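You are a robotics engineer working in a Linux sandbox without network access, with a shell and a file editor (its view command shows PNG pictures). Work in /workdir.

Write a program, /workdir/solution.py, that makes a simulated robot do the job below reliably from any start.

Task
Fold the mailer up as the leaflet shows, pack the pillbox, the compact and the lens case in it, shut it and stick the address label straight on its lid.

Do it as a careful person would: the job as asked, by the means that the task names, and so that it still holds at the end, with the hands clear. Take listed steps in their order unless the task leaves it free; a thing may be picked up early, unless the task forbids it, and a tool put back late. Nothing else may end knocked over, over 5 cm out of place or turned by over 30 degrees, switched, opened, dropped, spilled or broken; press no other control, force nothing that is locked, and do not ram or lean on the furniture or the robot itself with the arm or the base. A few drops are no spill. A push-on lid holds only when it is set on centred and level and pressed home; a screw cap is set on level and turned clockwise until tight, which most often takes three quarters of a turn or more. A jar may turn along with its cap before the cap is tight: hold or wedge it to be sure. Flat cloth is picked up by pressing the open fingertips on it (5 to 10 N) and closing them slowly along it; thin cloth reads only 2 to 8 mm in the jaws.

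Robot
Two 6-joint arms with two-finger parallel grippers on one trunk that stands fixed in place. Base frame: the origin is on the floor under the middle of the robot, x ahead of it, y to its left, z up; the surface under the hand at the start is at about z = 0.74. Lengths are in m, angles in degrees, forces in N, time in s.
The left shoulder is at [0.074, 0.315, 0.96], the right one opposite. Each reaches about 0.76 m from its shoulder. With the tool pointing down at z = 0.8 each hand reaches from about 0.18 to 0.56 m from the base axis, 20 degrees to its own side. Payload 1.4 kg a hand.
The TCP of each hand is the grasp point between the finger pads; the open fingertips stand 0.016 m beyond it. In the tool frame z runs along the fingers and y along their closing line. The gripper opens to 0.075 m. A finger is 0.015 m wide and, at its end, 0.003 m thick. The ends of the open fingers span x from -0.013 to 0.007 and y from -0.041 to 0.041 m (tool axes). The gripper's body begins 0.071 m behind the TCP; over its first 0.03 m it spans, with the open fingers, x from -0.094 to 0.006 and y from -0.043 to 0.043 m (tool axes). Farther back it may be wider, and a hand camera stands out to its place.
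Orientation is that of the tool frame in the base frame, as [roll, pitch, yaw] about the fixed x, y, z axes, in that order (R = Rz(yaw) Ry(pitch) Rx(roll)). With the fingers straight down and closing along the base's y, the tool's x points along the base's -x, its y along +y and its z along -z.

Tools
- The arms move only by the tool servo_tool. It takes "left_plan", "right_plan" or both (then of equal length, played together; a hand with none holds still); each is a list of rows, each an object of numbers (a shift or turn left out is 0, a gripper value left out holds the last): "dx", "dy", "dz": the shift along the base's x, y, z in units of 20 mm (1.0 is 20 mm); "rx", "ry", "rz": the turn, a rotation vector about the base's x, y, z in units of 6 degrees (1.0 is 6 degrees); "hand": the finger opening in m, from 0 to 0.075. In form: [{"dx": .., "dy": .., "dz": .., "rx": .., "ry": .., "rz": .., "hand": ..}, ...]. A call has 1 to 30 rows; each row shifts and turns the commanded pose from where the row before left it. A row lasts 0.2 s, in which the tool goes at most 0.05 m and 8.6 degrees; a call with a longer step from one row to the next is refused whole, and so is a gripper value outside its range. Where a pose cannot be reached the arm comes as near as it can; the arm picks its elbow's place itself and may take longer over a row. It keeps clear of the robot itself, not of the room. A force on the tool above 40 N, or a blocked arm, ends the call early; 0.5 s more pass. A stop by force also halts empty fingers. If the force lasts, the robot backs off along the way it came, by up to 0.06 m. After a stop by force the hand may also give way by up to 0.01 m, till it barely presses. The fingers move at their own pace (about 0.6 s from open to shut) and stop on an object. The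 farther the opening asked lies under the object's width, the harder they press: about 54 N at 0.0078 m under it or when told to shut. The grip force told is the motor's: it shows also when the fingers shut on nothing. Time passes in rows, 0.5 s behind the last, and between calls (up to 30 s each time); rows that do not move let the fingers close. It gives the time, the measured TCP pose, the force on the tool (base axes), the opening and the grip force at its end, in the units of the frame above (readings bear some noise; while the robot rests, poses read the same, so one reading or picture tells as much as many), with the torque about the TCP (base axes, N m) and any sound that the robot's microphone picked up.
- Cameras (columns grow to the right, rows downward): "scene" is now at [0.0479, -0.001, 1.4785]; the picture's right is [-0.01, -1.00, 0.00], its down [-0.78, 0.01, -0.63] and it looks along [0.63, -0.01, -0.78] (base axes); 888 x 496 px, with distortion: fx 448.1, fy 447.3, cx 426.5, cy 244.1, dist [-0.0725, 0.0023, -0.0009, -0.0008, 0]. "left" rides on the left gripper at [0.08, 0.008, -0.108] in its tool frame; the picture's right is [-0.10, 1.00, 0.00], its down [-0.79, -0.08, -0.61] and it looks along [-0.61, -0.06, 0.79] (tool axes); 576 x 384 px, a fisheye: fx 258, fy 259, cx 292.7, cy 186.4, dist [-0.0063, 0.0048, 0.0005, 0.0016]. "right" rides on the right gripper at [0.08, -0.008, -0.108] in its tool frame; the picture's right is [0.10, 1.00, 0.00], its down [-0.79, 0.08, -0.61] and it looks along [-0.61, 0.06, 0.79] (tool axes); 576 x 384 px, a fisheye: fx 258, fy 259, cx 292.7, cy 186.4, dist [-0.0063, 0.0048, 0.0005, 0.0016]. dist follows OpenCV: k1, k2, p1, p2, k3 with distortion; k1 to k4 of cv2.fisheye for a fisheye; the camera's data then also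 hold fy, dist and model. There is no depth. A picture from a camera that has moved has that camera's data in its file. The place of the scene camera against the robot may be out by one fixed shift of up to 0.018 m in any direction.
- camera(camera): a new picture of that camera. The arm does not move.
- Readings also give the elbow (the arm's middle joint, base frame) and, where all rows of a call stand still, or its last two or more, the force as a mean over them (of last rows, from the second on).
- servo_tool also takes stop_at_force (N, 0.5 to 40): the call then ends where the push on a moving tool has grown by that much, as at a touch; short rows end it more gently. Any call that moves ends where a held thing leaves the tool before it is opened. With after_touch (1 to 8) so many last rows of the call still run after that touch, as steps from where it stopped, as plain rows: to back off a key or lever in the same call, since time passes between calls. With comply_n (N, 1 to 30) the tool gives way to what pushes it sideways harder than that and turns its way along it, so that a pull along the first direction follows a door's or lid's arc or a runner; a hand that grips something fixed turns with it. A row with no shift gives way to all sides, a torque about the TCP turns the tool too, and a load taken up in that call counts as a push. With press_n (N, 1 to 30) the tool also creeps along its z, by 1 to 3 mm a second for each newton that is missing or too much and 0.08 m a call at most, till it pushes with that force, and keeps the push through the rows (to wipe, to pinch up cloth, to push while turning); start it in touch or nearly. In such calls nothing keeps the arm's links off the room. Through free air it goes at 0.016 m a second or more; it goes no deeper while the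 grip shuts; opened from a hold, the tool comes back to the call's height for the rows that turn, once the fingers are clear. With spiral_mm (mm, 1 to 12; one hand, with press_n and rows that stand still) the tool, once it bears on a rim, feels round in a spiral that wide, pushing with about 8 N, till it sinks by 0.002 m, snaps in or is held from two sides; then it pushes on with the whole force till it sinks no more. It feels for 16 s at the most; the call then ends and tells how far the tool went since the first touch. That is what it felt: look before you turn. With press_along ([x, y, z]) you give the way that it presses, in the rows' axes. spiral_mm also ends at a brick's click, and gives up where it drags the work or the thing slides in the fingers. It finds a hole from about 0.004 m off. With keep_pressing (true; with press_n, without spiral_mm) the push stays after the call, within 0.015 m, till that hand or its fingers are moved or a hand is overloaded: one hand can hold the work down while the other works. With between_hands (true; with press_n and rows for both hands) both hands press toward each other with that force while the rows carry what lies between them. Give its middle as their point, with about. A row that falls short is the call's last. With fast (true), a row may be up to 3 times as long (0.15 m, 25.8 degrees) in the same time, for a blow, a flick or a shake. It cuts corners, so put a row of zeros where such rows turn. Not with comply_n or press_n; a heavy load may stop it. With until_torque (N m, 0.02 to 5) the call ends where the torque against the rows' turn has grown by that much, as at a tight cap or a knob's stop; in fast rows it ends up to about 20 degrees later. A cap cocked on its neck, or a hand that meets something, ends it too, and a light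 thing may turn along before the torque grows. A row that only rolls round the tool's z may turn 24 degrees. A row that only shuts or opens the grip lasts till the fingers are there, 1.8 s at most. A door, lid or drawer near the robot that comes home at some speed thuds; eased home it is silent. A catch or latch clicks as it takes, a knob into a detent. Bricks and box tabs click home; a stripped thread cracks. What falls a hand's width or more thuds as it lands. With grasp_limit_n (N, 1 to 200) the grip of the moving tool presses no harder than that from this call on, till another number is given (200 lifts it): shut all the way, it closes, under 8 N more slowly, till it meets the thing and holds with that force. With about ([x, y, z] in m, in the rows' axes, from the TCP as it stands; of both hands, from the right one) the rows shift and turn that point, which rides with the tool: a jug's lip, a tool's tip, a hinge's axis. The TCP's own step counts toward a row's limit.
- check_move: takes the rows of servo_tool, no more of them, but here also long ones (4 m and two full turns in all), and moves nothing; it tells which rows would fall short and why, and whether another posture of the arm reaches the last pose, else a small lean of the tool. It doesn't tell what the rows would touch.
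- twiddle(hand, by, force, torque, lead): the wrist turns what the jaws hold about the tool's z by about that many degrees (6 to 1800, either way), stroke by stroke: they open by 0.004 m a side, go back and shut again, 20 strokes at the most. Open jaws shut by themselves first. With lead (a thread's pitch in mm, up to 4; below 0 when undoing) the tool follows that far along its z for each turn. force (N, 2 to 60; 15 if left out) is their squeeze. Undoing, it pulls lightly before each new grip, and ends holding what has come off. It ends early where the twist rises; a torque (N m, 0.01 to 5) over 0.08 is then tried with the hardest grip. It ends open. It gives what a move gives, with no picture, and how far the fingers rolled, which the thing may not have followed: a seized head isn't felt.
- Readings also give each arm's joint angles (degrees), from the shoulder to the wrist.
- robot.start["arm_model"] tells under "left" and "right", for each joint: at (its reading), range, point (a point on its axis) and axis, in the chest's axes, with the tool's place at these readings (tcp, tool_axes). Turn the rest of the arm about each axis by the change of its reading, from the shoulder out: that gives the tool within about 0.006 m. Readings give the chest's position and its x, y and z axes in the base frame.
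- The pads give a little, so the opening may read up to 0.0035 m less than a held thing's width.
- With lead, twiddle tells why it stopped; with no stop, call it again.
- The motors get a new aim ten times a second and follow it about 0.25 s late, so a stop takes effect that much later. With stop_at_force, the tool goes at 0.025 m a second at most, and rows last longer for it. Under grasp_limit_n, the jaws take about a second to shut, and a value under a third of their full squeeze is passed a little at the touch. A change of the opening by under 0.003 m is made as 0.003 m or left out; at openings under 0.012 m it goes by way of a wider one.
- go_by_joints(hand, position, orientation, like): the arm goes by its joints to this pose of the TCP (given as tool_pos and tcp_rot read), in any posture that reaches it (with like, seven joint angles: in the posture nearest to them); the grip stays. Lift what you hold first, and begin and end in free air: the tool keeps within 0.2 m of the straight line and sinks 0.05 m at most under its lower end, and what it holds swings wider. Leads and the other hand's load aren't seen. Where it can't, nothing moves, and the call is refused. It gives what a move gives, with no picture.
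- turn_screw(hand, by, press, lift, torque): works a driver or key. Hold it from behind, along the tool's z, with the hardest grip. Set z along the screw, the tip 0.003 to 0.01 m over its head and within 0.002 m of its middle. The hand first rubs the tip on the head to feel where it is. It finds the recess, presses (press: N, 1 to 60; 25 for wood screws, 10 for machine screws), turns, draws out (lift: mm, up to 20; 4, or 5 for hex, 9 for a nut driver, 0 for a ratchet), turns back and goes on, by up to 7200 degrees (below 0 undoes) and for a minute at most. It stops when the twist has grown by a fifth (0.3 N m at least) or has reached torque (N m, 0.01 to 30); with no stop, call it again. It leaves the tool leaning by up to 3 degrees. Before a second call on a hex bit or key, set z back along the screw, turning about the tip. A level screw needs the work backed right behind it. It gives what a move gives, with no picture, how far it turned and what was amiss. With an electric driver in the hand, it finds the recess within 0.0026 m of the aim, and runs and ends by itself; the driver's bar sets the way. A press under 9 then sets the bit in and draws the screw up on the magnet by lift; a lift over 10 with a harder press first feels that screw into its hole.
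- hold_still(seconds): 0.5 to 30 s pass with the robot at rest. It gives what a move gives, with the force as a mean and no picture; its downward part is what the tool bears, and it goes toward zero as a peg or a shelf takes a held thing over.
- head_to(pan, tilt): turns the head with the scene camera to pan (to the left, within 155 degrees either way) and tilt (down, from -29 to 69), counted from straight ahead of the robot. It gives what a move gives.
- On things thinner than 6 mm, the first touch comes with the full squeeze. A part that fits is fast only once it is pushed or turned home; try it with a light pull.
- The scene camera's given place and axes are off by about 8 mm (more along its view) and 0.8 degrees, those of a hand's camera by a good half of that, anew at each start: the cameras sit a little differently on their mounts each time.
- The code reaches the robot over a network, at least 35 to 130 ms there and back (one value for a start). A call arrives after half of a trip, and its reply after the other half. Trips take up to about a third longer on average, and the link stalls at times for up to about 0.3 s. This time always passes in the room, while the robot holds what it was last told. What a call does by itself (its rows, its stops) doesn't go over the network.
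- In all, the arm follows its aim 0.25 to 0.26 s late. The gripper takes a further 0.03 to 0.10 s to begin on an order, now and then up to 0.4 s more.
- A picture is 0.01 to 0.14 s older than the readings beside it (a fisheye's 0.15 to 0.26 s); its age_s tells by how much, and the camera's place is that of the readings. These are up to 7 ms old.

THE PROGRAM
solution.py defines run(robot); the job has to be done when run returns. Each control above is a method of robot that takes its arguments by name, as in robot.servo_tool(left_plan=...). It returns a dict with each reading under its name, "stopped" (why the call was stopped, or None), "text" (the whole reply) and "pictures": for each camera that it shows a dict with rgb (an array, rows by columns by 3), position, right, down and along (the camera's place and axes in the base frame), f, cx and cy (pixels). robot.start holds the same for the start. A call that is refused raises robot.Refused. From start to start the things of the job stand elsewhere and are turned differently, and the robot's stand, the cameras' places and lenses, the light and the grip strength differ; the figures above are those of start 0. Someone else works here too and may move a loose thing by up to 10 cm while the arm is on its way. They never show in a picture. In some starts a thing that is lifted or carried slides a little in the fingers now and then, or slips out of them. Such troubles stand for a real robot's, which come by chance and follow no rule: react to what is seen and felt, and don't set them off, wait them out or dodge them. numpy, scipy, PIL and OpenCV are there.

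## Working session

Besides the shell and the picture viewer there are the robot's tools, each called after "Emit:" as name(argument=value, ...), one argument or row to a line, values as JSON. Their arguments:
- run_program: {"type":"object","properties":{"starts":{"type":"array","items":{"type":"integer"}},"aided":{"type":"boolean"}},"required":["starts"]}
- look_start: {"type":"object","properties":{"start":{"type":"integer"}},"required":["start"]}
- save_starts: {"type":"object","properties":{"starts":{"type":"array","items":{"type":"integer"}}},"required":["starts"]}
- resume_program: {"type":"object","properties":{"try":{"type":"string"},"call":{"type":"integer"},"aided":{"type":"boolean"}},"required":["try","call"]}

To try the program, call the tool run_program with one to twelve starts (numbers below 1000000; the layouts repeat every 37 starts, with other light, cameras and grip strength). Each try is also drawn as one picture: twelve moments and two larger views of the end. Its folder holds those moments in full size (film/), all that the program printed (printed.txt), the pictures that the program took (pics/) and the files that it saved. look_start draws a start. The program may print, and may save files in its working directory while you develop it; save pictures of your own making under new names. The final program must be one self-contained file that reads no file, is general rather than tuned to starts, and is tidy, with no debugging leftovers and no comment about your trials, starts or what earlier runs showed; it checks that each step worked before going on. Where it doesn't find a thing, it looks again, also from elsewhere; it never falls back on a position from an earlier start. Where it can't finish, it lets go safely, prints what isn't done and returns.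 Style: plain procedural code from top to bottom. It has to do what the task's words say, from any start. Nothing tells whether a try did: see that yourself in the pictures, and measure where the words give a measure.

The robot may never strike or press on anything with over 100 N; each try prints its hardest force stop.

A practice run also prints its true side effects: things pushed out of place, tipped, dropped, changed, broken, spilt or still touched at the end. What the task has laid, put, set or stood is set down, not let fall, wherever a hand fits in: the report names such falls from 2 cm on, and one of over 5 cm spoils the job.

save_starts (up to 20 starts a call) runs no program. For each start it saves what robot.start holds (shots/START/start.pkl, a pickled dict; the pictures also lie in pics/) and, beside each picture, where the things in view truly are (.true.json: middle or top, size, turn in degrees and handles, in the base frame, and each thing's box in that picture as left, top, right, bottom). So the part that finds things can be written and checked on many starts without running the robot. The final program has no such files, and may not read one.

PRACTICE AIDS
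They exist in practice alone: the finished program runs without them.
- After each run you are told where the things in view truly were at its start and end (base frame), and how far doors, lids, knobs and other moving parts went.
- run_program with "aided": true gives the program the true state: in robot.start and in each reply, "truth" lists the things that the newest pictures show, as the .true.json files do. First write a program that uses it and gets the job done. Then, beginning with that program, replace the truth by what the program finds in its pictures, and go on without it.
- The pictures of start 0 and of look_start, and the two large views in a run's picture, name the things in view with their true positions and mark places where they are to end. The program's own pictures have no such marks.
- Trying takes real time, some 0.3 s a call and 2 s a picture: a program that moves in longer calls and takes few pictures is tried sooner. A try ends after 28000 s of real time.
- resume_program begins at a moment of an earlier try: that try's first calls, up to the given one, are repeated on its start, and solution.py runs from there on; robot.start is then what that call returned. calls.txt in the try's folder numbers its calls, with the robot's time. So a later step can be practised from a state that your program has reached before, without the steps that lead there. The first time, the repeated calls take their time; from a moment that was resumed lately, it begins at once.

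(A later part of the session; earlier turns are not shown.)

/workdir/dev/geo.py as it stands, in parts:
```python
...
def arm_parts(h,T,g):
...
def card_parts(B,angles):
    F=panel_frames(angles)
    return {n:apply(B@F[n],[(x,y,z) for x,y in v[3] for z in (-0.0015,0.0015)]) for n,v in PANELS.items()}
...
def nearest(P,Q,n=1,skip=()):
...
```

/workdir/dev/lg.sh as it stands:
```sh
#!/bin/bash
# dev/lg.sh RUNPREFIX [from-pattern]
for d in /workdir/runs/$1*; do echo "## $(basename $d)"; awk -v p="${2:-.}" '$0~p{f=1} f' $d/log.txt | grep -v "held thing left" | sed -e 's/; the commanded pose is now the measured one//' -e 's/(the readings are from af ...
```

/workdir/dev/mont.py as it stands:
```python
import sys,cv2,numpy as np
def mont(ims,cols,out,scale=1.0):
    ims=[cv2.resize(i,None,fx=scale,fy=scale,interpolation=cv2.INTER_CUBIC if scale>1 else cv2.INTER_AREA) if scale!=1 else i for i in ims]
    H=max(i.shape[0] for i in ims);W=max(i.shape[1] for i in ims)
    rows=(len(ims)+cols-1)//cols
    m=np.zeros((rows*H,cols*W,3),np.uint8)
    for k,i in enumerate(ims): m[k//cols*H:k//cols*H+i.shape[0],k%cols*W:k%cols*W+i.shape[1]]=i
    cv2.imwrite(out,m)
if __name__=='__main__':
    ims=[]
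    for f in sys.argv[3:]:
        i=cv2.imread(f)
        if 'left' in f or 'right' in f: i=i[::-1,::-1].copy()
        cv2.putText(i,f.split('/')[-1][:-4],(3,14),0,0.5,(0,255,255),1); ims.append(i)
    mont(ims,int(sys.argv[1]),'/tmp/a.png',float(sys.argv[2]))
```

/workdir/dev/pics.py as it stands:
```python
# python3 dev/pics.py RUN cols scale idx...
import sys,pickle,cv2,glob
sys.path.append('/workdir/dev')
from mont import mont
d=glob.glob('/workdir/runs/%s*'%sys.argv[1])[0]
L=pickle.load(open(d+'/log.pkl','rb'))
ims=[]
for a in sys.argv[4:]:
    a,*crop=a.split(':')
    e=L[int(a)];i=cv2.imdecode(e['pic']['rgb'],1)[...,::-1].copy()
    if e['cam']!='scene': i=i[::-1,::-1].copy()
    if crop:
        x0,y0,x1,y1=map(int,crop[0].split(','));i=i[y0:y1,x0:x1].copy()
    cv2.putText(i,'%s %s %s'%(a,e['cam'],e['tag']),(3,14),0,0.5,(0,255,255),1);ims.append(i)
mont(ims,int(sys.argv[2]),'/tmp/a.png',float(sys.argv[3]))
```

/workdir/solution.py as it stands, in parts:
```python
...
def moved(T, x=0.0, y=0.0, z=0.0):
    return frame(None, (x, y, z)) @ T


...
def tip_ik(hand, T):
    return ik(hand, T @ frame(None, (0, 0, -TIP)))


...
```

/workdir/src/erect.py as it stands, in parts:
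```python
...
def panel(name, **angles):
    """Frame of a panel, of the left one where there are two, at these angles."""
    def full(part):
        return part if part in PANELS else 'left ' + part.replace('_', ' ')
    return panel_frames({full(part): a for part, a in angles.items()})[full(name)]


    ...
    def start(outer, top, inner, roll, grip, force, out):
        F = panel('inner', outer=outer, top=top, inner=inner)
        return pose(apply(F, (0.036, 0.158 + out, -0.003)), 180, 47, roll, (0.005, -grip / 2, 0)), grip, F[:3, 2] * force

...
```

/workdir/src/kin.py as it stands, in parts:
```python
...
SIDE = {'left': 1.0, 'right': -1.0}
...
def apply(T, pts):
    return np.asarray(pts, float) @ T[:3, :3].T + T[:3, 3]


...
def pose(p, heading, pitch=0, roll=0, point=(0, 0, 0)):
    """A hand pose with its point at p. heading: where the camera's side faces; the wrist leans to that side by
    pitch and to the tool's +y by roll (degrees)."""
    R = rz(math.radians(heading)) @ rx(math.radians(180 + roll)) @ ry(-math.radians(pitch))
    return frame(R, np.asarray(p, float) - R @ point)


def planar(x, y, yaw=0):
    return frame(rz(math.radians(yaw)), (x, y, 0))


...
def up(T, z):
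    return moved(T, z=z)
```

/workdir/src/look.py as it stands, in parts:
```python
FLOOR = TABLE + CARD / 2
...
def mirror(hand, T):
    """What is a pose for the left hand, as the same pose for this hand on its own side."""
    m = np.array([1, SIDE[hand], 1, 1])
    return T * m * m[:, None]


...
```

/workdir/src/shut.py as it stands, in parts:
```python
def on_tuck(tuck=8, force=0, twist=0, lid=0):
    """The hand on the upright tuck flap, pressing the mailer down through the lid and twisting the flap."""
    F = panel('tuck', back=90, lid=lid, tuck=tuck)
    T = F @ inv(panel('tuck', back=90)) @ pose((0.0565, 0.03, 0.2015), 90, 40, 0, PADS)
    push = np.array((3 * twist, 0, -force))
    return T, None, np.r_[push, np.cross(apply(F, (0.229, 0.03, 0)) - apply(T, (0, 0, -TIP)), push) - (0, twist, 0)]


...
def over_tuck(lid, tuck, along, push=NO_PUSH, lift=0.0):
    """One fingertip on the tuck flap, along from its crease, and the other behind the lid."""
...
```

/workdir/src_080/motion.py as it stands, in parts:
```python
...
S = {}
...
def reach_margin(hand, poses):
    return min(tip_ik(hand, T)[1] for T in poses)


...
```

```bash
cd /workdir && dev/lg.sh 083_start54 "packing the pill" 150 | grep -v "spot "; python3 dev/pics.py 083_start38 3 1.0 127:250,120,826,496 128 129 130 131:250,120,826,496 113:250,120,826,496
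```

```text
## 083_start54
440/784 ===== packing the pillbox 21:58:54
442/785 look 77 q 0.54/0.54 err [ 0.3 -0.2] -0 lid=0()
448/794 hover pillbox 1.85 [3. 4. 0.] 2.0
455/804 gripped pillbox 0.0317 38 False
467/822 look 81 q 0.54/0.54 err [ 0.5 -0.2] -0 lid=0()
471/828 hover pillbox 2.14 [ 7. -1.  0.] 0.5
478/838 gripped pillbox 0.0317 26 True
481/843 look 85 q 0.54/0.54 err [ 0.5 -0. ] 0
485/848   pic 86 left held |
492/863   pic 87 scene  | box 427 -4 -3 tilt 0
492/863 look 87 q 0.56/0.56 err [-0.5  0.1] -0 lid=-0()
493/863 packed pillbox 2.27 [27.9  3.5] 88.10000000000001 out -20.1
494/866 ===== packing the compact 22:00:36
496/867 look 89 q 0.56/0.56 err [-0.5  0.1] -0 lid=-0()
502/875 hover compact 2.31 [0. 2. 0.] 0.0
509/884 gripped compact 0.0551 26 True
512/892 look 93 q 0.47/0.47 err [-0.3  0.1] -0
518/898   pic 94 left held |
525/909 look 95 q 0.49/0.49 err [-0.2 -0.1] -0 lid=0()
526/909 packed compact 2.88 [ 5.6 25.4] 3.2 out -19.6
527/912 ===== packing the lens case 22:01:37
529/912 look 97 q 0.49/0.49 err [-0.2 -0.1] -0 lid=0()
535/920 hover lens case 1.62 [-1.  1.  0.] 2.5
541/929 gripped lens case 0.0292 26 True
544/937 look 101 q 0.55/0.55 err [0.  0.1] -0
550/944   pic 102 left held |
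557/954 look 103 q 0.45/0.45 err [ 0.3 -0.7] 0 lid=-1()
558/954 packed lens case 1.23 [-12.9 -40.7] -91.05000000000003 out -1.3
559/957 ===== folding the left wing in 22:02:32
570/972   pic 105 scene  | lid=5 box 429 -5 -3 tilt 0
570/972 look 105 q 0.35/0.35 err [ 0.3 -0.4] 1
576/982 wing 0 [-5.4 -1.  -1.8]
577/983 wing 25 [ 4.  -1.8  4.9]
578/985 wing 55 [ 1.7 -1.2  2.9]
579/986 wing 90 [ 3.3 -2.9  3.5]
580/988 wing 120 [3.5 4.3 3.9]
581/989 wing 142 [ 0.4  7.4 -3.8]
582/990 wing 165 [ 3.2 17.8 -4.2]
584/992   pic 106 scene wing | lw=130 tuck=6 box 436 -9 -5 tilt 1
591/1005   pic 107 scene  | lw=74
591/1005 look 107 q 0.46/0.46 err [-0.2 -0.6] 0 lw=73(74) lid=3() tuck=0()
591/1005 TROUBLE a wing does not stay in
592/1005   pic 108 scene trouble |
603/1020 look 109 q 0.46/0.46 err [-0.2 -0.6] 0 lid=3() tuck=1()
603/1020 put back [15.9 -8.8] -4.699999999999999
616/1044   pic 110 scene  | box 419 -1 -1 tilt 0
616/1044 look 110 q 0.43/0.43 err [-0.8 -0.7] 1
625/1060   pic 111 scene  | box 423 -2 0 tilt 0
625/1060 look 111 q 0.39/0.39 err [ 0.7 -0.6] -0
629/1068 wing 0 [-5.4  1.5 -1.5]
630/1069 wing 25 [-8.2 -6.1  4.2]
631/1070 wing 55 [-1.1 -8.   6. ]
632/1072 wing 90 [ 8.9 -4.6  8.8]
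633/1074 wing 120 [10.4  5.3  7.4]
634/1075 wing 142 [ 3.2  8.8 -4.5]
635/1076 wing 165 [ 3.5 19.4 -5.1]
637/1078   pic 112 scene wing | lw=130 box 428 -6 -2 tilt 2
644/1091   pic 113 scene  | lw=78 box 428 -7 -2 tilt 0
644/1091 look 113 q 0.44/0.44 err [-0.7 -0.2] -0 lw=78(78) lid=2() tuck=3()
645/1094 ===== folding the right wing in 22:06:09
656/1110 look 114 q 0.30/0.30 err [ 0.4 -0.5] -1
662/1120 wing 0 [-4.   1.7 -1.8]
663/1121 wing 25 [ 2.9 -0.1  4.7]
664/1123 wing 55 [ 0.6 -0.8  2.6]
665/1125 wing 90 [ 2.1 -3.1  3.3]
666/1126 wing 120 [4.4 2.9 4.1]
667/1127 wing 142 [-1.9  7.5 -9.4]
668/1128 wing 165 [-1.5 18.2 -9.3]
670/1131   pic 115 scene wing | rw=126 box 435 -3 0 tilt 1
677/1143   pic 116 scene  | rw=71 box 433 -1 -2 tilt 0
677/1143 look 116 q 0.42/0.42 err [-0.4 -0.1] 0 rw=69(71) lid=3() tuck=-1()
677/1143 TROUBLE a wing does not stay in
678/1143   pic 117 scene trouble |
689/1158 look 118 q 0.43/0.43 err [-0.4 -0.1] 0 lid=3() tuck=-1()
700/1176   pic 119 scene  | tuck=3 box 435 -3 -2 tilt 0
700/1176 look 119 q 0.31/0.31 err [-1.3  0.3] 0
706/1187 wing 0 [-7.9 -2.6  0.1]
707/1188 wing 25 [-9.1 -6.5  6.4]
708/1189 wing 55 [-1.5 -9.7  7.3]
709/1191 wing 90 [ 9.1 -3.8  9.1]
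710/1192 wing 120 [10.8  6.1  7.4]
711/1194 wing 142 [ 2.5  6.8 -6. ]
712/1195 wing 165 [ 2.4 17.  -6.9]
714/1197   pic 120 scene wing | rw=129 box 441 2 0 tilt 1
721/1210   pic 121 scene  | rw=76
721/1210 look 121 q 0.46/0.46 err [-0.8 -0.5] -0 rw=75(76) lid=3() tuck=-1()
721/1210 TROUBLE a wing does not stay in
722/1210   pic 122 scene trouble |
733/1225 look 123 q 0.47/0.47 err [-0.8 -0.5] -0 lid=3() tuck=-0()
733/1225 put back [20.3  4.2] -0.3999999999999994
744/1248   pic 124 scene  | box 419 -1 0 tilt 0
744/1248 look 124 q 0.42/0.42 err [ 0.5 -0.5] 0
753/1263   pic 125 scene  | box 425 -3 0 tilt 0
753/1263 look 125 q 0.32/0.32 err [ 0.1 -0.4] -1
756/1270 wing 0 [-4.  -1.3  2.8]
757/1271 wing 25 [-8.4 -6.9  5.6]
758/1273 wing 55 [-2.8 -7.9  6.9]
759/1275 wing 90 [ 9.1 -4.9  8.1]
760/1276 wing 120 [10.7  5.5  6.4]
761/1277 wing 142 [ 3.2  8.3 -4.9]
762/1278 wing 165 [ 2.7 18.1 -4.7]
764/1281   pic 126 scene wing | rw=130 box 432 1 2 tilt 1
771/1294   pic 127 scene  | rw=79 box 431 3 1 tilt 0
771/1294 look 127 q 0.44/0.44 err [-0.9 -1.2] -0 rw=79(79) lid=2() tuck=3()
772/1298 ===== shutting the lid 22:11:32
783/1314   pic 128 scene  | box 435 3 1 tilt 0
783/1314 look 128 q 0.34/0.34 err [-0.4 -0.7] -1
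789/1324   pic 129 scene twisted | tuck=76
798/1340   pic 130 left handed | tuck=73
808/1352   pic 131 left swung | tuck=54 lid=84 rw=89 lw=89 box 465 6 7 tilt 0
812/1358   pic 132 left in | lid=81 box 472 9 8 tilt 0
818/1368   pic 133 scene  | box 493 19 10 tilt 0
818/1368 look 133 q 0.44/0.19 err [-2. -1.] -0 lid=38()
818/1368 TROUBLE the lid does not stay shut
819/1368   pic 134 scene trouble |
830/1381 look 135 q 0.45/0.45 err [-2.1 -1. ] -0 lid=38() tuck=87(53)
830/1381 put back [70.9 19.7] 9.9
836/1394 TROUBLE the front wall was missed
837/1394   pic 136 scene trouble | lid=53 box 541 -6 9 tilt 0
848/1409   pic 137 scene  | box 543 -6 9 tilt 0
848/1409 look 137 q 0.43/0.25 err [ 2.1 -0.5] 1 lid=53() tuck=89()
848/1409 put back [125.1  -4.8] 9.549999999999997
853/1422 TROUBLE the front wall was missed
854/1422   pic 138 scene trouble | tuck=63 lid=79 box 569 3 18 tilt 0
865/1438   pic 139 scene end | box 578 7 21 tilt 0
865/1438 END 22:15:12
```

View /tmp/a.png

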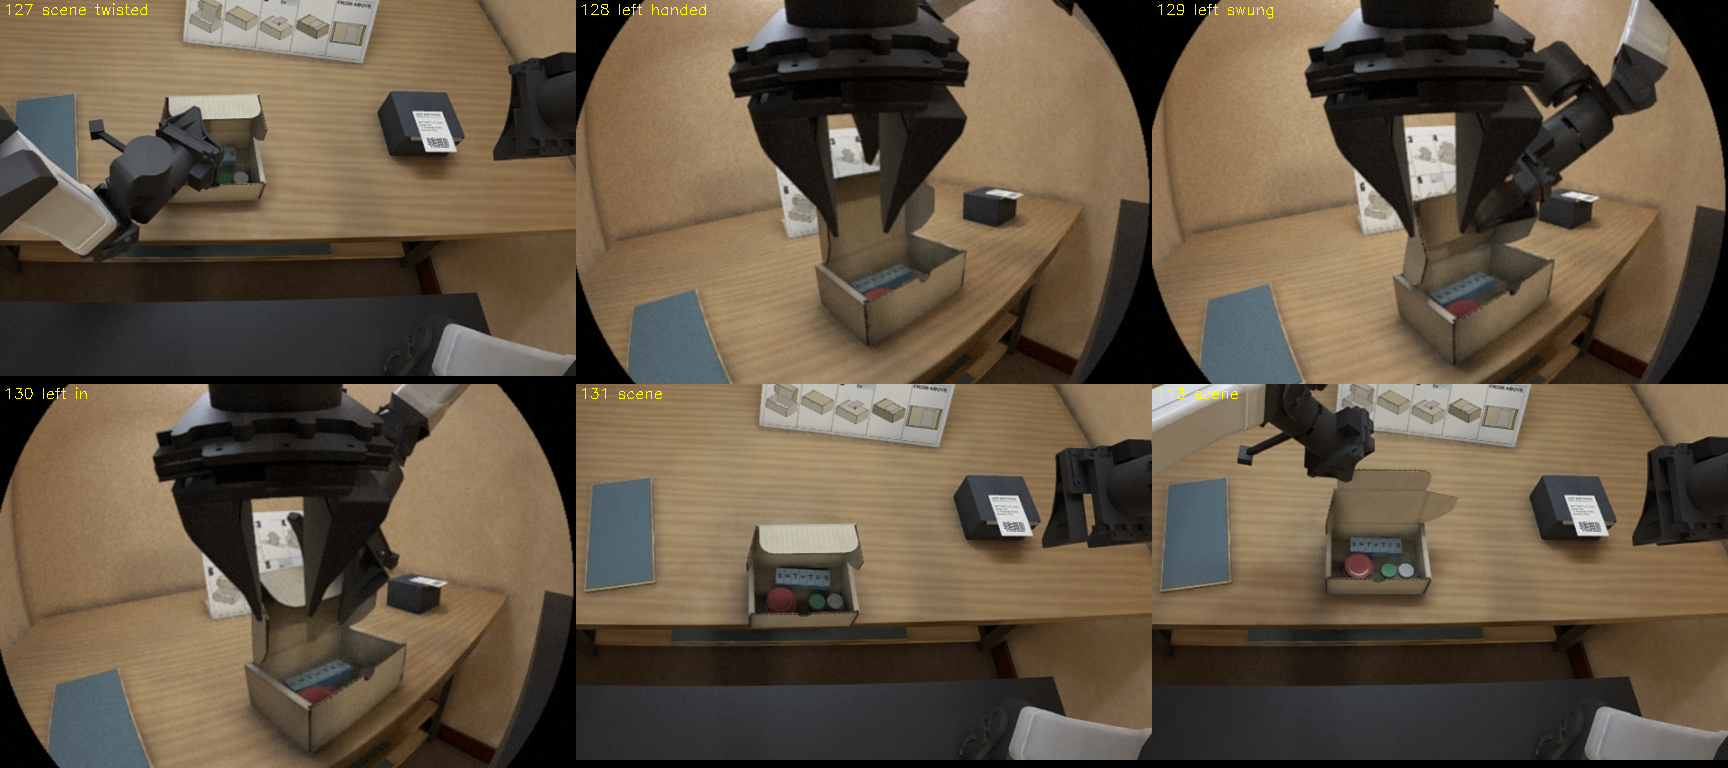

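```bash
cd /workdir && dev/lg.sh 082 "shutting" 150 | head -14; grep -l "tuck" runs/*/log.txt | tr '\n' ' '; grep -h -i "tuck=\|tf=" runs/06*/log.txt runs/07[01]*/log.txt | cut -c1-140 | tail -50; head -c 600 dev/exp4[0-7].py | grep -v "^$" | head -60
```

```text
## 082_start39
649/1178 ===== shutting the lid 07:21:23
657/1190 look 18 q 0.40/0.40 err [-2.2 -1.6] 1
663/1200   pic 19 scene twisted | tuck=76
673/1219   pic 20 left handed |
683/1231   pic 21 left swung | tuck=141 lid=72 rw=89 rt=90 ri=89 lw=89 lt=84 box 409 22 2 tilt 0
687/1237   pic 22 left in | lid=77 tuck=100 box 407 20 1 tilt 0
693/1248   pic 23 scene  | li=95 box 401 15 0 tilt 0
693/1248 look 23 q 0.62/0.27 err [-3.  -1.9] 1 lid=89()
694/1251 ===== sticking the label on 07:23:40
696/1252 look 24 q 0.62/0.62 err [-3.  -1.9] 1
697/1252 spot label 2.37 [ 478. -360.  815.] 16 err [ 1.6 -2.7] 1
699/1256   pic 26 right  | lid=91 tuck=88
699/1256 hover label 2.06 [-4. -4.  0.] 0.0 err [-2.4 -6.7] 1
runs/045_start0/log.txt runs/062_start0/log.txt runs/078_start39/log.txt runs/082_start39/log.txt runs/083_start38/log.txt runs/083_start54/log.txt 866   pic 2 scene held | tf=-3 l=2 ([0.428, -0.004, 0.741], 3.0, 0)
877   pic 3 left wing | llw=92 tf=-6 lbe=90 lfe=90 bw=91 ([0.427, -0.005, 0.741], 4.0, 0)
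882   pic 5 left wing | llw=169 tf=-1 l=0 ([0.428, -0.004, 0.742], 3.0, 0)
906   pic 10 scene held | tf=1 ([0.428, -0.004, 0.742], 3.0, 0)
935   pic 16 scene twist | tf=41 l=4 ([0.427, -0.004, 0.743], 2.0, 1)
940   pic 17 scene twist | tf=77 ([0.428, -0.004, 0.743], 2.0, 1)
958   pic 1 right side | fw=90 l=2 tf=36 bw=91
966   pic 4 right 0 45 | tf=41 l=4
967   pic 5 right 0 62 | tf=45 l=7
970   pic 7 right 0 95 | tf=39 l=17 ([0.452, -0.006, 0.741], 2.0, 0)
939   pic 0 scene twist | tf=77 llw=88 l=4 lwt=88 rlw=87 liw=91 low=90 bw=90 fw=90 rwt=92 ([0.428, -0.004, 0.743], 2.0, 1)
959   pic 5 left 0 95 | tf=101 row=90
960   pic 6 left 0 110 | tf=114 ([0.429, -0.004, 0.741], 2.0, 0)
961   pic 7 left 0 122 | tf=120 ([0.429, -0.004, 0.742], 2.0, 1)
962   pic 8 left 12 124 | tf=127 l=8 ([0.427, -0.005, 0.741], 2.0, 0)
966   pic 10 left 38 124 | tf=129 l=20
968   pic 11 left 50 124 | tf=132 l=35
972   pic 12 left 58 122 | tf=135 l=44 ([0.424, -0.004, 0.742], 2.0, 0)
976   pic 13 left 64 120 | tf=138 l=52 ([0.421, -0.003, 0.742], 1.0, 0)
957   pic 0 left 0 95 | tf=90 l=3 rlw=87 llw=88 rwt=92 bw=90 riw=87 lwt=88 row=90 fw=90 ([0.428, -0.004, 0.741], 2.0, 0)
959   pic 1 left 0 110 | tf=116 l=6
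960   pic 2 left 2 120 | tf=127
961   pic 3 left 14 122 | tf=130 l=12 ([0.422, -0.006, 0.741], 1.0, 0)
964   pic 5 left 40 122 | tf=134 l=25
969   pic 8 left 69 122 | tf=130 l=74 rlw=89 ([0.422, -0.001, 0.741], 1.0, 0)
972   pic 9 left 70 3 | tf=120 l=67 ([0.423, 0.002, 0.741], 1.0, 0)
974   pic 10 left 72 3 | tf=104
975   pic 11 left 80 3 | tf=101 l=76 ([0.422, 0.002, 0.741], 1.0, 0)
977   pic 12 left 90 4 | l=90 tf=90 ([0.418, -0.002, 0.741], 0.0, 0)
1002   pic 1 right label | l=90 tf=90 fw=89
1000   pic 0 scene  | rwt=92 lwt=88 row=90 low=90 riw=87 rlw=89 liw=91 llw=89 tf=90 fw=89 l=90
1000   pic 0 scene  | rwt=92 lwt=88 row=90 low=90 riw=87 rlw=89 liw=91 llw=89 tf=90 fw=89 l=90
1029   pic 0 scene  | rwt=92 l=90 tf=90 fw=89 rlw=89 riw=87 row=90 lwt=88 llw=89 liw=91 low=90
1029   pic 0 scene  | rwt=92 l=90 tf=90 fw=89 riw=87 row=90 lwt=88 bw=91 llw=89 lfe=90 liw=91 low=90 ([0.417, -0.004, 0.741], 0.0, 0)
1054   pic 9 left pressed | l=91 tf=88
==> dev/exp40.py <==
FROM='061_start0/state_packed'
def grab_tuck(B,o):
    T=tuck_key(B,o,0)[0];out=frame(None,B[:3,:3]@(-0.0,SIDE[o]*0.05,0.045))@T
    move(**{o:[(frame(None,B[:3,:3]@(-0.03,SIDE[o]*0.15,0.03))@T,0.04),out]},speed=0.15);settle(o);snap(o,'tuck')
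    move(**{o:T},speed=0.06);settle(o,tries=2)
    move(**{o:[(None,0.012),(None,0.0)]},rest=3,options=dict(grasp_limit_n=200));tell6('gripped',o)
    move(**{o:[tuck_key(B,o,0,f=5),tuck_key(B,o,0,f=10)]});tell6('pressed',o)
def drop_tuck(B,o):
    relax(o,0.03);T=wanted(o)
    move(**{o:[frame(None,B[:3,:3]@(0,SIDE[o]*0.05,0.04))@T,frame(None,B[:3,:3]@(-
==> dev/exp41.py <==
FROM='062_start0/state_twisted'
def work():
    B,A=look();h='left';o='right'
    move(right=B@pose((-0.03,-0.2,0.1),270-25,30,0),speed=0.15);snap(o,'side')
    k=lid_key(B,h,0,42,0.046,lift=0.015);note(k[0][:3,1],k[1])
    move(left=[(frame(None,(-0.03,0.12,0.03))@k[0],k[1]),(frame(None,(0,0.01,0.02))@k[0]),k],speed=0.15);settle(h,tries=2);snap(h,'over');snap(o,'over')
    for lam,th,r,f,fl in ((0,45,0.046,1,0),(0,62,0.043,1.5,0),(0,78,0.039,2.5,0),(0,95,0.036,3.3,0),(0,110,0.034,3.5,0),(0,122,0.034,3.5,1),(12,124,0.034,3.5,3),(25,124,0.034,3.5,3),(38,124,0.034,3.5,3),(50,124,0.034,3.5,3),(58
==> dev/exp42.py <==
FROM='062_start0/state_winged'
def work():
    B=S['box'];h='right';o='left';Y=-0.018
    for th,m in ((12,0.15),(28,0.17),(45,0.14),(62,0.12),(78,0.12)):
        move(left=tuck_key(B,o,th,f=6,m=m),speed=0.06);tell6('twist %d'%th,o);make_up(o,0.5)
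    look('twist')
    k=lid_key(B,h,0,78,0.047,lift=0.012,Y=Y)
    move(right=[(frame(None,(-0.03,-0.12,0.02))@k[0],k[1]),(frame(None,(0,-0.02,0.015))@k[0]),k],speed=0.15);settle(h,tries=2);snap(h,'over')
    move(right=lid_key(B,h,0,80,0.047,2,Y=Y),speed=0.03,rest=2);tell6('on',h);snap(h,'on')
    mark('handed')
    relax(o,0.025);T=wanted(o);snap(h
==> dev/exp43.py <==
FROM='065_start0/state_handed'
def work():
    B=S['box'];h='right';o='left';Y=-0.018
    relax(o,0.025);T=wanted(o)
    move(left=[T@frame(None,(0,0,-0.06)),B@pose((-0.12,0.13,0.17),150,40,0)],speed=0.12)
    for lam,th,r,F in ((0,95,0.044,(0,0,-2.5)),(0,110,0.04,(0.5,0,-3.3)),(2,120,0.036,(-0.5,0,-4)),(14,122,0.034,(-1.8,0,-6)),(27,122,0.034,(-1,0,-6)),(40,122,0.034,(0,0,-5)),(52,122,0.034,(0,0,-4)),(62,122,0.032,(0,0,-3.5)),(69,122,0.030,(0,0,-3.5))):
        k=lid_key(B,h,lam,th,r,Y=Y,roll=max(0,lam-35))
        move(right=(k[0],0.034 if lam>5 else k[1],B[:3,:3]@F),speed=0.05);tell6('lid %
==> dev/exp44.py <==
FROM='066_start0/state_shut'
def work():
    B,A=look();h='right'
    t=[t for t in LOG[-1]['truth'] if t['name']=='address label'][0]
    L=frame(rz(np.radians(t['yaw']+90)),np.array(t['centre'])+(-0.0075,0.004,0))
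    for p,hd,pi,ro in (((-0.04,0,0.06),180,10,0),((-0.07,0,0.02),180,20,0),((-0.07,0.0,-0.03),180,35,0),((-0.07,0.05,-0.03),240,30,0),((-0.07,-0.05,-0.03),125,20,0)):
        try: move(right=[up(L@pose(p,hd,pi,ro),0.03),L@pose(p,hd,pi,ro)],rest=2);snap(h,'label')
        except Failed as e: note(e)
    park(h)
==> dev/exp45.py <==
FROM='066_start0/state_shut'
def lab(tag):
    for c in ('left','right'): snap(c,tag)
    for t in LOG[-1]['truth']+LOG[-2]['truth']:
        if t['name']=='address label': note('>>',tag,t['centre'],t['yaw'],t['tilt'],t['size'],t['foot_top_z'],S['reply']['right_gripper_width'],S['reply']['right_ft_force']);break
def work():
    B,A=look();h='right'
    t=[t for t in LOG[-1]['truth'] if t['name']=='address label'][0]
    L=frame(rz(np.radians(t['yaw']+90)),np.array(t['centre'])+(-0.0075,0.004,0))
```

```bash
cd /workdir && cat dev/exp40.py | cut -c1-330; cut -c1-170 runs/062_start0/log.txt | head -40; cat dev/geo.py | sed -n 1,22p | cut -c1-220; sed -n '/^def draw/,$p' dev/geo.py | cut -c1-200
```

```text
FROM='061_start0/state_packed'
def grab_tuck(B,o):
    T=tuck_key(B,o,0)[0];out=frame(None,B[:3,:3]@(-0.0,SIDE[o]*0.05,0.045))@T
    move(**{o:[(frame(None,B[:3,:3]@(-0.03,SIDE[o]*0.15,0.03))@T,0.04),out]},speed=0.15);settle(o);snap(o,'tuck')
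    move(**{o:T},speed=0.06);settle(o,tries=2)
    move(**{o:[(None,0.012),(None,0.0)]},rest=3,options=dict(grasp_limit_n=200));tell6('gripped',o)
    move(**{o:[tuck_key(B,o,0,f=5),tuck_key(B,o,0,f=10)]});tell6('pressed',o)
def drop_tuck(B,o):
    relax(o,0.03);T=wanted(o)
    move(**{o:[frame(None,B[:3,:3]@(0,SIDE[o]*0.05,0.04))@T,frame(None,B[:3,:3]@(-0.05,SIDE[o]*0.2,0.0))@T]},speed=0.15)
def wing(B,h):
    a,b,c=wing_keys(B,h)
    move(**{h:a},speed=0.15);settle(h,tries=2)
    for k in b:
        move(**{h:k},speed=0.06);tell6('wing',h)
        if k is b[3] or k is b[-1]: snap(h,'wing');snap('scene','wing')
    unload(h);move(**{h:c},speed=0.1)
def work():
    B,A=look()
    grab_tuck(B,'right');look('held')
    wing(B,'left');look('left wing')
    drop_tuck(B,'right');B,A=look('free')
    grab_tuck(B,'left');look('held')
    wing(B,'right');park('right');look('right wing')
    mark('winged')
    for th in (15,30,45,60,70,78):
        move(left=tuck_key(B,'left',th,f=6),speed=0.06);tell6('twist %d'%th,'left');make_up('left',0.5)
        if th in (45,78): look('twist')
    snap('right','twist')
    unload('left');move(left=[tuck_key(B,'left',th) for th in (60,45)],speed=0.08)
    relax('left',0.03);T=wanted('left')
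    move(left=[frame(None,B[:3,:3]@(-0.03,0.04,0.03))@T,frame(None,B[:3,:3]@(-0.05,0.2,0.0))@T],speed=0.12)
    park('left');look('twisted');snap('right','twisted')
    mark('twisted')
849   pic 0 scene  | lwt=88 rwt=92 low=90 row=90 liw=91 riw=87 ([0.43, -0.004, 0.741], 3.0, 0)
858   pic 1 right tuck | bw=89 fw=89
864 gripped right at [ 53.5 -28.9 198.9] off [-3.  -0.5 -3.9] rot [-0.1  0.8 -0.1] bias [0. 0. 0. 0. 0. 0.] g 0.002
866 pressed right at [ 52.1 -30.  196.3] off [-4.4 -1.6 -6.5] rot [-0.4  1.3  0.1] bias [0. 0. 0. 0. 0. 0.] g 0.002
866   pic 2 scene held | tf=-3 l=2 ([0.428, -0.004, 0.741], 3.0, 0)
873 wing left at [ 61.4 115.7 125.4] off [-5.1  0.7  0.3] rot [-0.4  1.5 -0.1] bias [0. 0. 0. 0. 0. 0.] g 0.0
874 wing left at [ 48.3 114.7 129.3] off [-1.6  0.7  4.1] rot [-0.9  0.6 -0. ] bias [0. 0. 0. 0. 0. 0.] g 0.0
876 wing left at [ 31.7 104.2 130.4] off [-1.   0.2  5. ] rot [-1.3  0.3 -0.1] bias [0. 0. 0. 0. 0. 0.] g 0.0
877 wing left at [ 20.1  79.1 133.7] off [-2.2 -4.3  7.9] rot [-2.2  0.2 -0.4] bias [0. 0. 0. 0. 0. 0.] g 0.0
877   pic 3 left wing | llw=92 tf=-6 lbe=90 lfe=90 bw=91 ([0.427, -0.005, 0.741], 4.0, 0)
877   pic 4 scene wing | 
879 wing left at [ 26.6  61.6 135.4] off [ 2.4 -2.   9.3] rot [-2.7 -0.5  0.4] bias [0. 0. 0. 0. 0. 0.] g 0.0
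880 wing left at [ 29.1  48.5 132. ] off [-1.9 -3.6  5.8] rot [-2.9 -0.  -0.3] bias [0. 0. 0. 0. 0. 0.] g 0.0
882 wing left at [ 43.4  43.8 132.8] off [0.8 0.8 6.5] rot [-1.7 -0.8 -0.1] bias [0. 0. 0. 0. 0. 0.] g 0.0
882   pic 5 left wing | llw=169 tf=-1 l=0 ([0.428, -0.004, 0.742], 3.0, 0)
882   pic 6 scene wing | 
884   pic 7 scene left wing | llw=88 ([0.428, -0.004, 0.741], 3.0, 0)
890   pic 8 scene free | 
899   pic 9 left tuck | 
905 gripped left at [ 57.5  27.9 207.4] off [ 1.  -0.6  4.6] rot [-0.  -0.   0.2] bias [0. 0. 0. 0. 0. 0.] g 0.002
906 pressed left at [ 58.2  28.6 204.8] off [1.7 0.1 2. ] rot [0.5 0.1 0.4] bias [0. 0. 0. 0. 0. 0.] g 0.002
906   pic 10 scene held | tf=1 ([0.428, -0.004, 0.742], 3.0, 0)
913 wing right at [  61.5 -117.4  122.6] off [-3.  -2.4 -2.5] rot [-0.1  0.9 -0.2] bias [0. 0. 0. 0. 0. 0.] g 0.0
914 wing right at [  44.9 -116.2  125.1] off [-2.9 -2.  -0.1] rot [0.1 1.2 0. ] bias [0. 0. 0. 0. 0. 0.] g 0.0
916 wing right at [  25.7 -104.1  127.2] off [-5.   0.   1.8] rot [1.  1.  0.3] bias [0. 0. 0. 0. 0. 0.] g 0.0
918 wing right at [ 18.1 -79.5 129.6] off [-2.1  4.   3.7] rot [1.4 0.3 0.9] bias [0. 0. 0. 0. 0. 0.] g 0.0
918   pic 11 right wing | rlw=94 rfe=90 ([0.428, -0.005, 0.742], 3.0, 0)
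918   pic 12 scene wing | 
920 wing right at [ 23.  -62.5 130. ] off [0.8 1.2 3.9] rot [0.9 0.1 0.1] bias [0. 0. 0. 0. 0. 0.] g 0.0
921 wing right at [ 30.4 -51.4 126.9] off [1.4 0.9 0.7] rot [ 0.9 -0.3 -0.1] bias [0. 0. 0. 0. 0. 0.] g 0.0
922 wing right at [ 44.4 -43.3 129.6] off [ 3.8 -0.2  3.3] rot [ 1.2 -0.9 -0.4] bias [0. 0. 0. 0. 0. 0.] g 0.0
922   pic 13 right wing | rlw=167
922   pic 14 scene wing | 
928   pic 15 scene right wing | rlw=87
930 MARK winged 929.6
932 twist 15 left at [ 36.4  30.3 202.3] off [-12.3   0.9   0.6] rot [ 0.5  2.6 -0.4] bias [0. 0. 0. 0. 0. 0.] g 0.002
933 twist 30 left at [ 30.5  31.5 199.1] off [-10.9   2.1   0.3] rot [0.3 1.8 0.1] bias [ 0.2  0.2  0.3 -1.6 -0.4  0.3] g 0.002
935 twist 45 left at [ 30.1  31.4 193.5] off [-5.1  2.  -0.4] rot [0.2 0.7 0.1] bias [ 0.4  0.8  0.  -2.7 -0.5  0.7] g 0.002
935   pic 16 scene twist | tf=41 l=4 ([0.427, -0.004, 0.743], 2.0, 1)
937 twist 60 left at [ 31.   29.3 187.4] off [ 0.2  0.4 -0.3] rot [-0.2 -0.6  0.2] bias [ 0.5  1.3 -0.2 -3.2 -0.4  1. ] g 0.002
# dev only: shapes of the hands, clearances, drawing
import pickle,sys
for f in ['kin','cam','model','motion']: exec(open(f'/workdir/dev/{f}.py').read())
from scipy.spatial import ConvexHull,cKDTree
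np.set_printoptions(precision=1,suppress=True,linewidth=200)
def pose(p,heading,pitch=0,roll=0,point=(0,0,0)):
    R=rz(math.radians(heading))@rx(math.pi+math.radians(roll))@ry(-math.radians(pitch))
    return frame(R,np.asarray(p,float)-R@point)
def boxv(lo,hi): return np.array([[x,y,z] for x in (lo[0],hi[0]) for y in (lo[1],hi[1]) for z in (lo[2],hi[2])],float)
def cyl(a,b,r,n=10):
    a,b=np.array(a,float),np.array(b,float);d=unit(b-a);u=unit(np.cross(d,(0.3,0.5,0.81)));v=np.cross(d,u)
    c=np.array([u*math.cos(t)+v*math.sin(t) for t in np.arange(n)*2*np.pi/n])*r
    return np.r_[a+c,b+c]
PROFILE=[(-0.003,0),(-0.013,-0.016),(-0.03,-0.036),(-0.052,-0.056),(-0.09,-0.076),(-0.094,-0.087)]
def hand_parts(g):
    P={}
    for s in (1,-1):
        for k,(a,b) in enumerate(zip(PROFILE,PROFILE[1:])):
            P['f%s%d'%('+' if s>0 else '-',k)]=np.array([(x,s*(g/2+t),z) for xm,z in (a,b) for x in (xm,0.007) for t in (0,min(0.003-0.32*z,0.027))])
    P['rail']=boxv((-0.094,-0.048,-0.116),(0.006,0.048,-0.087))
    P['motor']=cyl((-0.044,0,-0.116),(-0.044,0,-0.16),0.03)
    P['cam']=boxv((0.066,-0.02,-0.142),(0.098,0.02,-0.112))
def draw(groups,eye,at,size=(480,360),f=900,tag=''):
    """groups: list of (parts,colour). z-buffer by painter on small triangles."""
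    z=unit(np.array(at,float)-eye);x=unit(np.cross(z,(0,0,1)) if abs(z[2])<0.999 else (0,-1,0));R=np.c_[x,np.cross(z,x),z]
    W,Hh=size;img=np.full((Hh,W,3),235,np.uint8);zb=np.full((Hh,W),9.0);yy,xx=np.mgrid[:Hh,:W]
    for parts,col in groups:
        for v in parts.values():
            c=(v-eye)@R;uv=c[:,:2]/c[:,2:]*f+(W/2,Hh/2);hull=ConvexHull(c)
            for s,e in zip(hull.simplices,hull.equations):
                if e[3]<=0: continue
                t=uv[s];x0,y0=np.clip(np.floor(t.min(0)).astype(int),0,size);x1,y1=np.clip(np.ceil(t.max(0)).astype(int)+1,0,size)
                if x1<=x0 or y1<=y0: continue
                m=np.zeros((y1-y0,x1-x0),np.uint8);cv2.fillConvexPoly(m,np.round((t-(x0,y0))*16).astype(np.int32),1,shift=4)
                d=-e[3]/(e[0]*(xx[y0:y1,x0:x1]-W/2)/f+e[1]*(yy[y0:y1,x0:x1]-Hh/2)/f+e[2]-1e-12)
                k=(m>0)&(d<zb[y0:y1,x0:x1])&(d>c[:,2].min()-0.005)
                zb[y0:y1,x0:x1][k]=d[k];img[y0:y1,x0:x1][k]=np.array(col)*(0.45+0.55*abs(e[:3]@unit((0.3,0.6,0.75))))
    cv2.putText(img,tag,(3,14),0,0.5,(0,0,0),1)
    return img
```

```bash
cd /workdir && grep -n -A16 "^def wing_keys" runs/062_start0/solution.py | cut -c1-300; grep -n -A8 "^def tuck_key" runs/062_start0/solution.py | cut -c1-250; python3 dev/pics.py 083_start54 3 2.0 105:330,120,600,400 106:330,120,600,400 115:330,120,600,400
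```

```text
820:def wing_keys(B,h,most=162):
821-    s=SIDE[h];n=h+' wing'
822-    def at(e,pitch,roll,f=0,r=0.038,z=0.125,off=0.006):
823-        F=panel_frames({'back':90,n:e})[n]
824-        return (B@pose(apply(F,(0.0565+z,s*(0.077+r),-off)),180,pitch,s*roll,(0.002,0,0)),0.0,B[:3,:3]@F[:3,2]*f)
825-    return [at(0,8,48,0,0.11,0.17,-0.0),at(0,5,48,0,0.085,0.15,0.02),at(0,3,48,0,0.04,off=0.02)],[at(0,3,48,1.5),at(25,8,46,2.5),at(55,18,40,2.5),at(90,30,30,2.5),at(120,38,24,2.5),at(140,40,22,2.5),at(most,42,18,2.7)],[at(135,40,22),at(110,38,26),at(80,30,32,off=0.015),at(80,25,35,z=0.16,off=0.
826-FROM='061_start0/state_packed'
827-def grab_tuck(B,o):
828-    T=tuck_key(B,o,0)[0];out=frame(None,B[:3,:3]@(-0.0,SIDE[o]*0.05,0.045))@T
829-    move(**{o:[(frame(None,B[:3,:3]@(-0.03,SIDE[o]*0.15,0.03))@T,0.04),out]},speed=0.15);settle(o);snap(o,'tuck')
830-    move(**{o:T},speed=0.06);settle(o,tries=2)
831-    move(**{o:[(None,0.012),(None,0.0)]},rest=3,options=dict(grasp_limit_n=200));tell6('gripped',o)
832-    move(**{o:[tuck_key(B,o,0,f=5),tuck_key(B,o,0,f=10)]});tell6('pressed',o)
833-def drop_tuck(B,o):
834-    relax(o,0.03);T=wanted(o)
835-    move(**{o:[frame(None,B[:3,:3]@(0,SIDE[o]*0.05,0.04))@T,frame(None,B[:3,:3]@(-0.05,SIDE[o]*0.2,0.0))@T]},speed=0.15)
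836-def wing(B,h):
815:def tuck_key(B,h,th,lam=0,g=None,f=0,Y=0.03,pitch=40,deep=0.03,m=0):
816-    s=SIDE[h];A={'back':90,'lid':lam,'tuck':th};F=panel_frames(A);F0=panel_frames({'back':90})['tuck']
817-    T=B@F['tuck']@inv(F0)@pose((0.0565,s*Y,0.2315-deep),180-90*s,pitch,0,(0.002,0,0))
818-    tip=(inv(B)@T)[:3,3];d=unit(np.array((0.0565-m/max(f,1e-6),tip[1],0.063))-tip)
819-    return (T,g,B[:3,:3]@d*f)
820-def wing_keys(B,h,most=162):
821-    s=SIDE[h];n=h+' wing'
822-    def at(e,pitch,roll,f=0,r=0.038,z=0.125,off=0.006):
823-        F=panel_frames({'back':90,n:e})[n]
```

View /tmp/a.png

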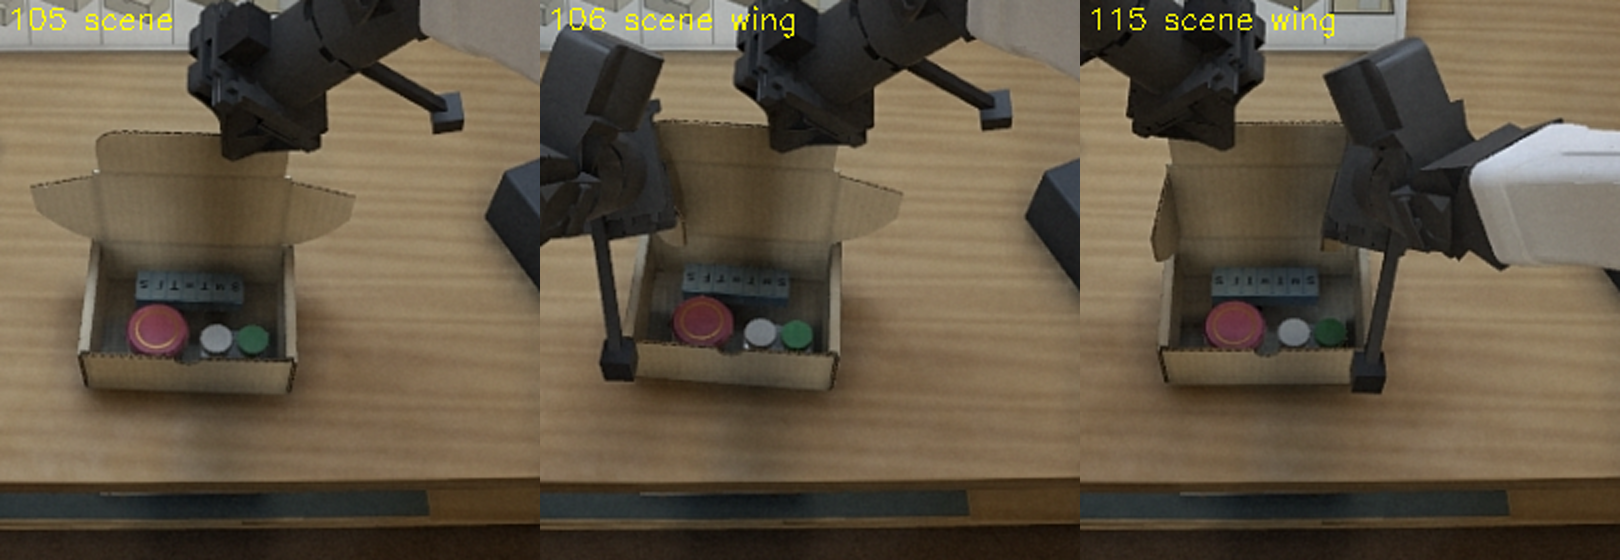

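```bash
cd /workdir && grep -h "can't take\|would meet" runs/08*/log.txt | cut -c1-260; cat > /tmp/s5.py <<'E'
exec(open('/workdir/dev/clear.py').read())
start(0)
def wing_key(wing,gap=None,pitch=56,out=0.04,off=0.0015,high=0.135,heading=90):
    F=panel('wing',back=90,wing=wing);P=apply(F,(0.0565+high,0.077+out,-off))
    gap=gap or 0.058-P[0]
    return pose(P,heading,pitch,0,(-0.002,-gap/2,0)),gap
def on_edge(pitch,roll,x=0.0,g=0.009): return pose((x,0.0895-g*math.cos(math.radians(roll)),0.0645),180,pitch,roll,(0.002,-g/2,0)),g
def worst(T,hand='left'):
    return min(reach_margin(hand,[up(planar(x,y,yaw),FLOOR)@mirror(hand,T)]) for x in (0.40,0.44) for y in (-0.085,0,0.085) for yaw in (-6,6))
for p in (48,52,56,60):
    print(p,['%.2f'%worst(wing_key(w,g,p,off=o)[0]) for w,g,o in ((0,0.05,0.02),(45,0.05,0.005),(90,0.055,0.002),(130,None,0.0015),(168,None,0.0015))])
for p in (0,10,20,30):
    print('edge',p,['%.2f'%worst(on_edge(p,r,x)[0]) for r in (45,50,55) for x in (-0.02,0.0,0.02)])
B=S['box']=up(planar(0.42,0),FLOOR)
A=dict.fromkeys(['back','front']+[h+p for h in SIDE for p in (' outer',' top',' inner',' front ear',' back ear')],90)
PO=arm_parts('right',B@mirror('right',on_tuck(3)[0]),0.003)[0]
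for w,g in ((0,0.05),(45,0.05),(90,0.055),(130,None),(168,None)):
    T,g=wing_key(w,g);P=arm_parts('left',B@T,g)[0];C=card_parts(B,{**A,'left wing':w,'tuck':3})
    print(w,'%.3f'%g,nearest(P,PO),nearest({k:v for k,v in P.items() if k[0]!='f'},C),nearest({k:v for k,v in P.items() if k[:2]=='f-'},{k:C[k] for k in('tuck','lid','left top')}))
for p,r,x in ((10,50,0),(20,50,-0.01)):
  T,g=on_edge(p,r,x);PL=arm_parts('left',B@T,g)[0]
  for lid,tuck in ((0,90),(27,122),(52,122),(69,122)):
    T,g,_=over_tuck(lid,tuck,0.034);C=card_parts(B,{**A,'left wing':90,'right wing':90,'tuck':tuck,'lid':lid})
    print(lid,nearest(PL,arm_parts('right',B@mirror('right',T),g)[0]),nearest(PL,{k:C[k] for k in('tuck','lid','left wing')}))
E
python3 /tmp/s5.py
```

```text
719/1291 SAID left hand out of reach, approached as far as the arm can: row 10 (row 10: the arm would meet the other arm; short by 0.004 m and 0.0 degrees)
723/1294 SAID right hand out of reach, approached as far as the arm can: row 1 (row 1: the arm would meet the other arm; short by 0.011 m and 2.0 degrees)
497/859 SAID left hand out of reach, approached as far as the arm can: row 1 (row 1: the arm can't take that pose from this posture; short by 0.0 m and 3.0 degrees)
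586/1002 SAID right hand out of reach, approached as far as the arm can: row 1 (row 1: the arm can't take that pose from this posture; short by 0.0 m and 4.0 degrees)
48 ['-0.07', '0.23', '0.37', '0.46', '0.47']
52 ['-0.14', '0.20', '0.36', '0.46', '0.47']
56 ['-0.24', '0.16', '0.33', '0.45', '0.47']
60 ['-0.30', '0.11', '0.29', '0.42', '0.47']
edge 0 ['0.64', '0.58', '0.51', '0.62', '0.55', '0.48', '0.57', '0.51', '0.44']
edge 10 ['0.74', '0.74', '0.75', '0.65', '0.66', '0.66', '0.57', '0.57', '0.57']
edge 20 ['0.56', '0.65', '0.74', '0.54', '0.62', '0.67', '0.51', '0.58', '0.58']
edge 30 ['0.37', '0.46', '0.54', '0.36', '0.44', '0.52', '0.34', '0.43', '0.51']
0 0.050 [(154.3, 'f-3', 'f+3')] [(66.0, 'rail', 'left wing')] [(39.5, 'f-0', 'lid')]
45 0.050 [(144.2, 'f-3', 'f+3')] [(67.6, 'rail', 'tuck')] [(38.7, 'f-0', 'lid')]
90 0.055 [(118.8, 'f-3', 'f+3')] [(44.7, 'rail', 'tuck')] [(38.5, 'f-0', 'lid')]
130 0.033 [(93.9, 'f+3', 'f-2')] [(23.3, 'rail', 'tuck')] [(27.4, 'f-3', 'tuck')]
168 0.011 [(79.5, 'f-3', 'f+2')] [(11.5, 'rail', 'tuck')] [(5.6, 'f-4', 'tuck')]
0 [(138.7, 'rail', 'f+0')] [(16.1, 'f-0', 'left wing')]
27 [(116.4, 'f-0', 'f+0')] [(5.2, 'f-0', 'left wing')]
52 [(103.5, 'f-0', 'f-0')] [(3.2, 'f-0', 'left wing')]
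69 [(96.9, 'f-0', 'f-0')] [(3.0, 'f-0', 'left wing')]
0 [(142.0, 'f-1', 'f+0')] [(23.6, 'f-1', 'left wing')]
27 [(115.9, 'f-0', 'f+0')] [(8.4, 'f-0', 'left wing')]
52 [(101.0, 'f-0', 'f+0')] [(2.4, 'f-0', 'left wing')]
69 [(96.1, 'f-0', 'f-0')] [(2.3, 'f-0', 'left wing')]
```

```bash
cd /workdir && cat > /tmp/s6.py <<'E'
exec(open('/tmp/s5.py').read().split('for p in (48')[0])
for hd in (90,100,110):
  for p in (30,40,48):
    print(hd,p,['%.2f'%worst(wing_key(w,g,p,off=o,out=r,heading=hd)[0]) for w,g,o,r in ((0,0.02,0.02,0.09),(0,0.02,0.02,0.04),(0,0.03,0.005,0.04),(30,0.03,0.005,0.04),(60,0.04,0.002,0.04),(90,0.055,0.002,0.04))])
T=up(planar(0.44,0.085,6),FLOOR)@wing_key(0,0.05,52,off=0.02)[0];print(np.degrees(tip_ik('left',T)[0]))
T=up(planar(0.44,-0.085,-6),FLOOR)@wing_key(0,0.05,52,off=0.02)[0];print(np.degrees(tip_ik('left',T)[0]))
for hd in (90,100):print([ '%.2f'%worst(moved(on_tuck(0)[0],*d)) for d in ((0,0,0),(0,0.07,0.015),(-0.03,0.15,0.02))])
E
python3 /tmp/s6.py; grep -n "out of reach" -B3 -A12 runs/062_start0/solution.py | head -50
```

```text
90 30 ['-0.23', '-0.45', '-0.24', '0.29', '0.36', '0.32']
90 40 ['-0.05', '0.06', '0.17', '0.27', '0.35', '0.39']
90 48 ['-0.19', '0.07', '0.12', '0.22', '0.31', '0.37']
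100 30 ['0.24', '0.07', '0.27', '0.44', '0.50', '0.52']
100 40 ['0.25', '0.39', '0.42', '0.49', '0.56', '0.60']
100 48 ['0.23', '0.42', '0.45', '0.51', '0.59', '0.65']
110 30 ['0.41', '0.34', '0.47', '0.59', '0.64', '0.66']
110 40 ['0.49', '0.62', '0.65', '0.70', '0.76', '0.80']
110 48 ['0.55', '0.72', '0.73', '0.73', '0.74', '0.75']
[ 3.7 44.9 70.5 61.5 51.9 86.2]
[-17.8  66.   31.7  67.6  50.5  71.3]
['-0.55', '-0.29', '-0.18']
['-0.55', '-0.29', '-0.18']
72-
73-
74-def ik(hand, T):
75:    """Joint angles for a TCP pose, and the margin (rad) to the nearest limit; below 0 if out of reach."""
76-    R = T[:3, :3]
77-    w = T[:3, 3] - R @ (0.044, 0, 0.1663) - (0.06, 0.3 * SIDE[hand], 0.96)
78-    q1 = math.atan2(w[1], w[0])
79-    M = rz(-q1) @ R
80-    q5 = math.asin(max(-1.0, min(1.0, -M[1, 2])))
81-    pitch = math.atan2(M[0, 2], M[2, 2])
82-    if pitch < -0.5:
83-        pitch += 2 * math.pi
84-    q6 = math.atan2(M[1, 0], M[1, 1])
85-    r = math.hypot(w[0], w[1]) - 0.02 - 0.074 * math.sin(pitch)
86-    z = w[2] - 0.074 * math.cos(pitch)
87-    a, b, bend = 0.264, math.hypot(0.06, 0.245), math.atan2(0.06, 0.245)
--
590-    for l in r['text'].split('\n'):
591-        if l.strip() and not l.startswith(('left_','right_','t:','chest','head')) and 'joints allow' not in l and 'stops so far' not in l:
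592-            note('SAID',l[:200])
593:            if 'out of reach' in l: raise Failed(l[:60])
594-def run(robot):
595-    if robot.start['t']<1: begin(robot)
596-    else:
597-        S.update(robot=robot,reply=robot.start)
598-        import glob
599-        for f in sorted(glob.glob('/workdir/runs/*/state_*.pkl')):
600-            if FROM in f: S.update(pickle.load(open(f,'rb')))
601-    for h in SIDE: S[h]['push']=wrench(S[h]['push']);S[h].setdefault('bias',np.zeros(6))
602-    try: work()
603-    except Failed as e: note('FAILED',e)
604-    finally: dump()
605-def lean(p,heading,tilt=0,toward=None,point=(0,0,0)):
```

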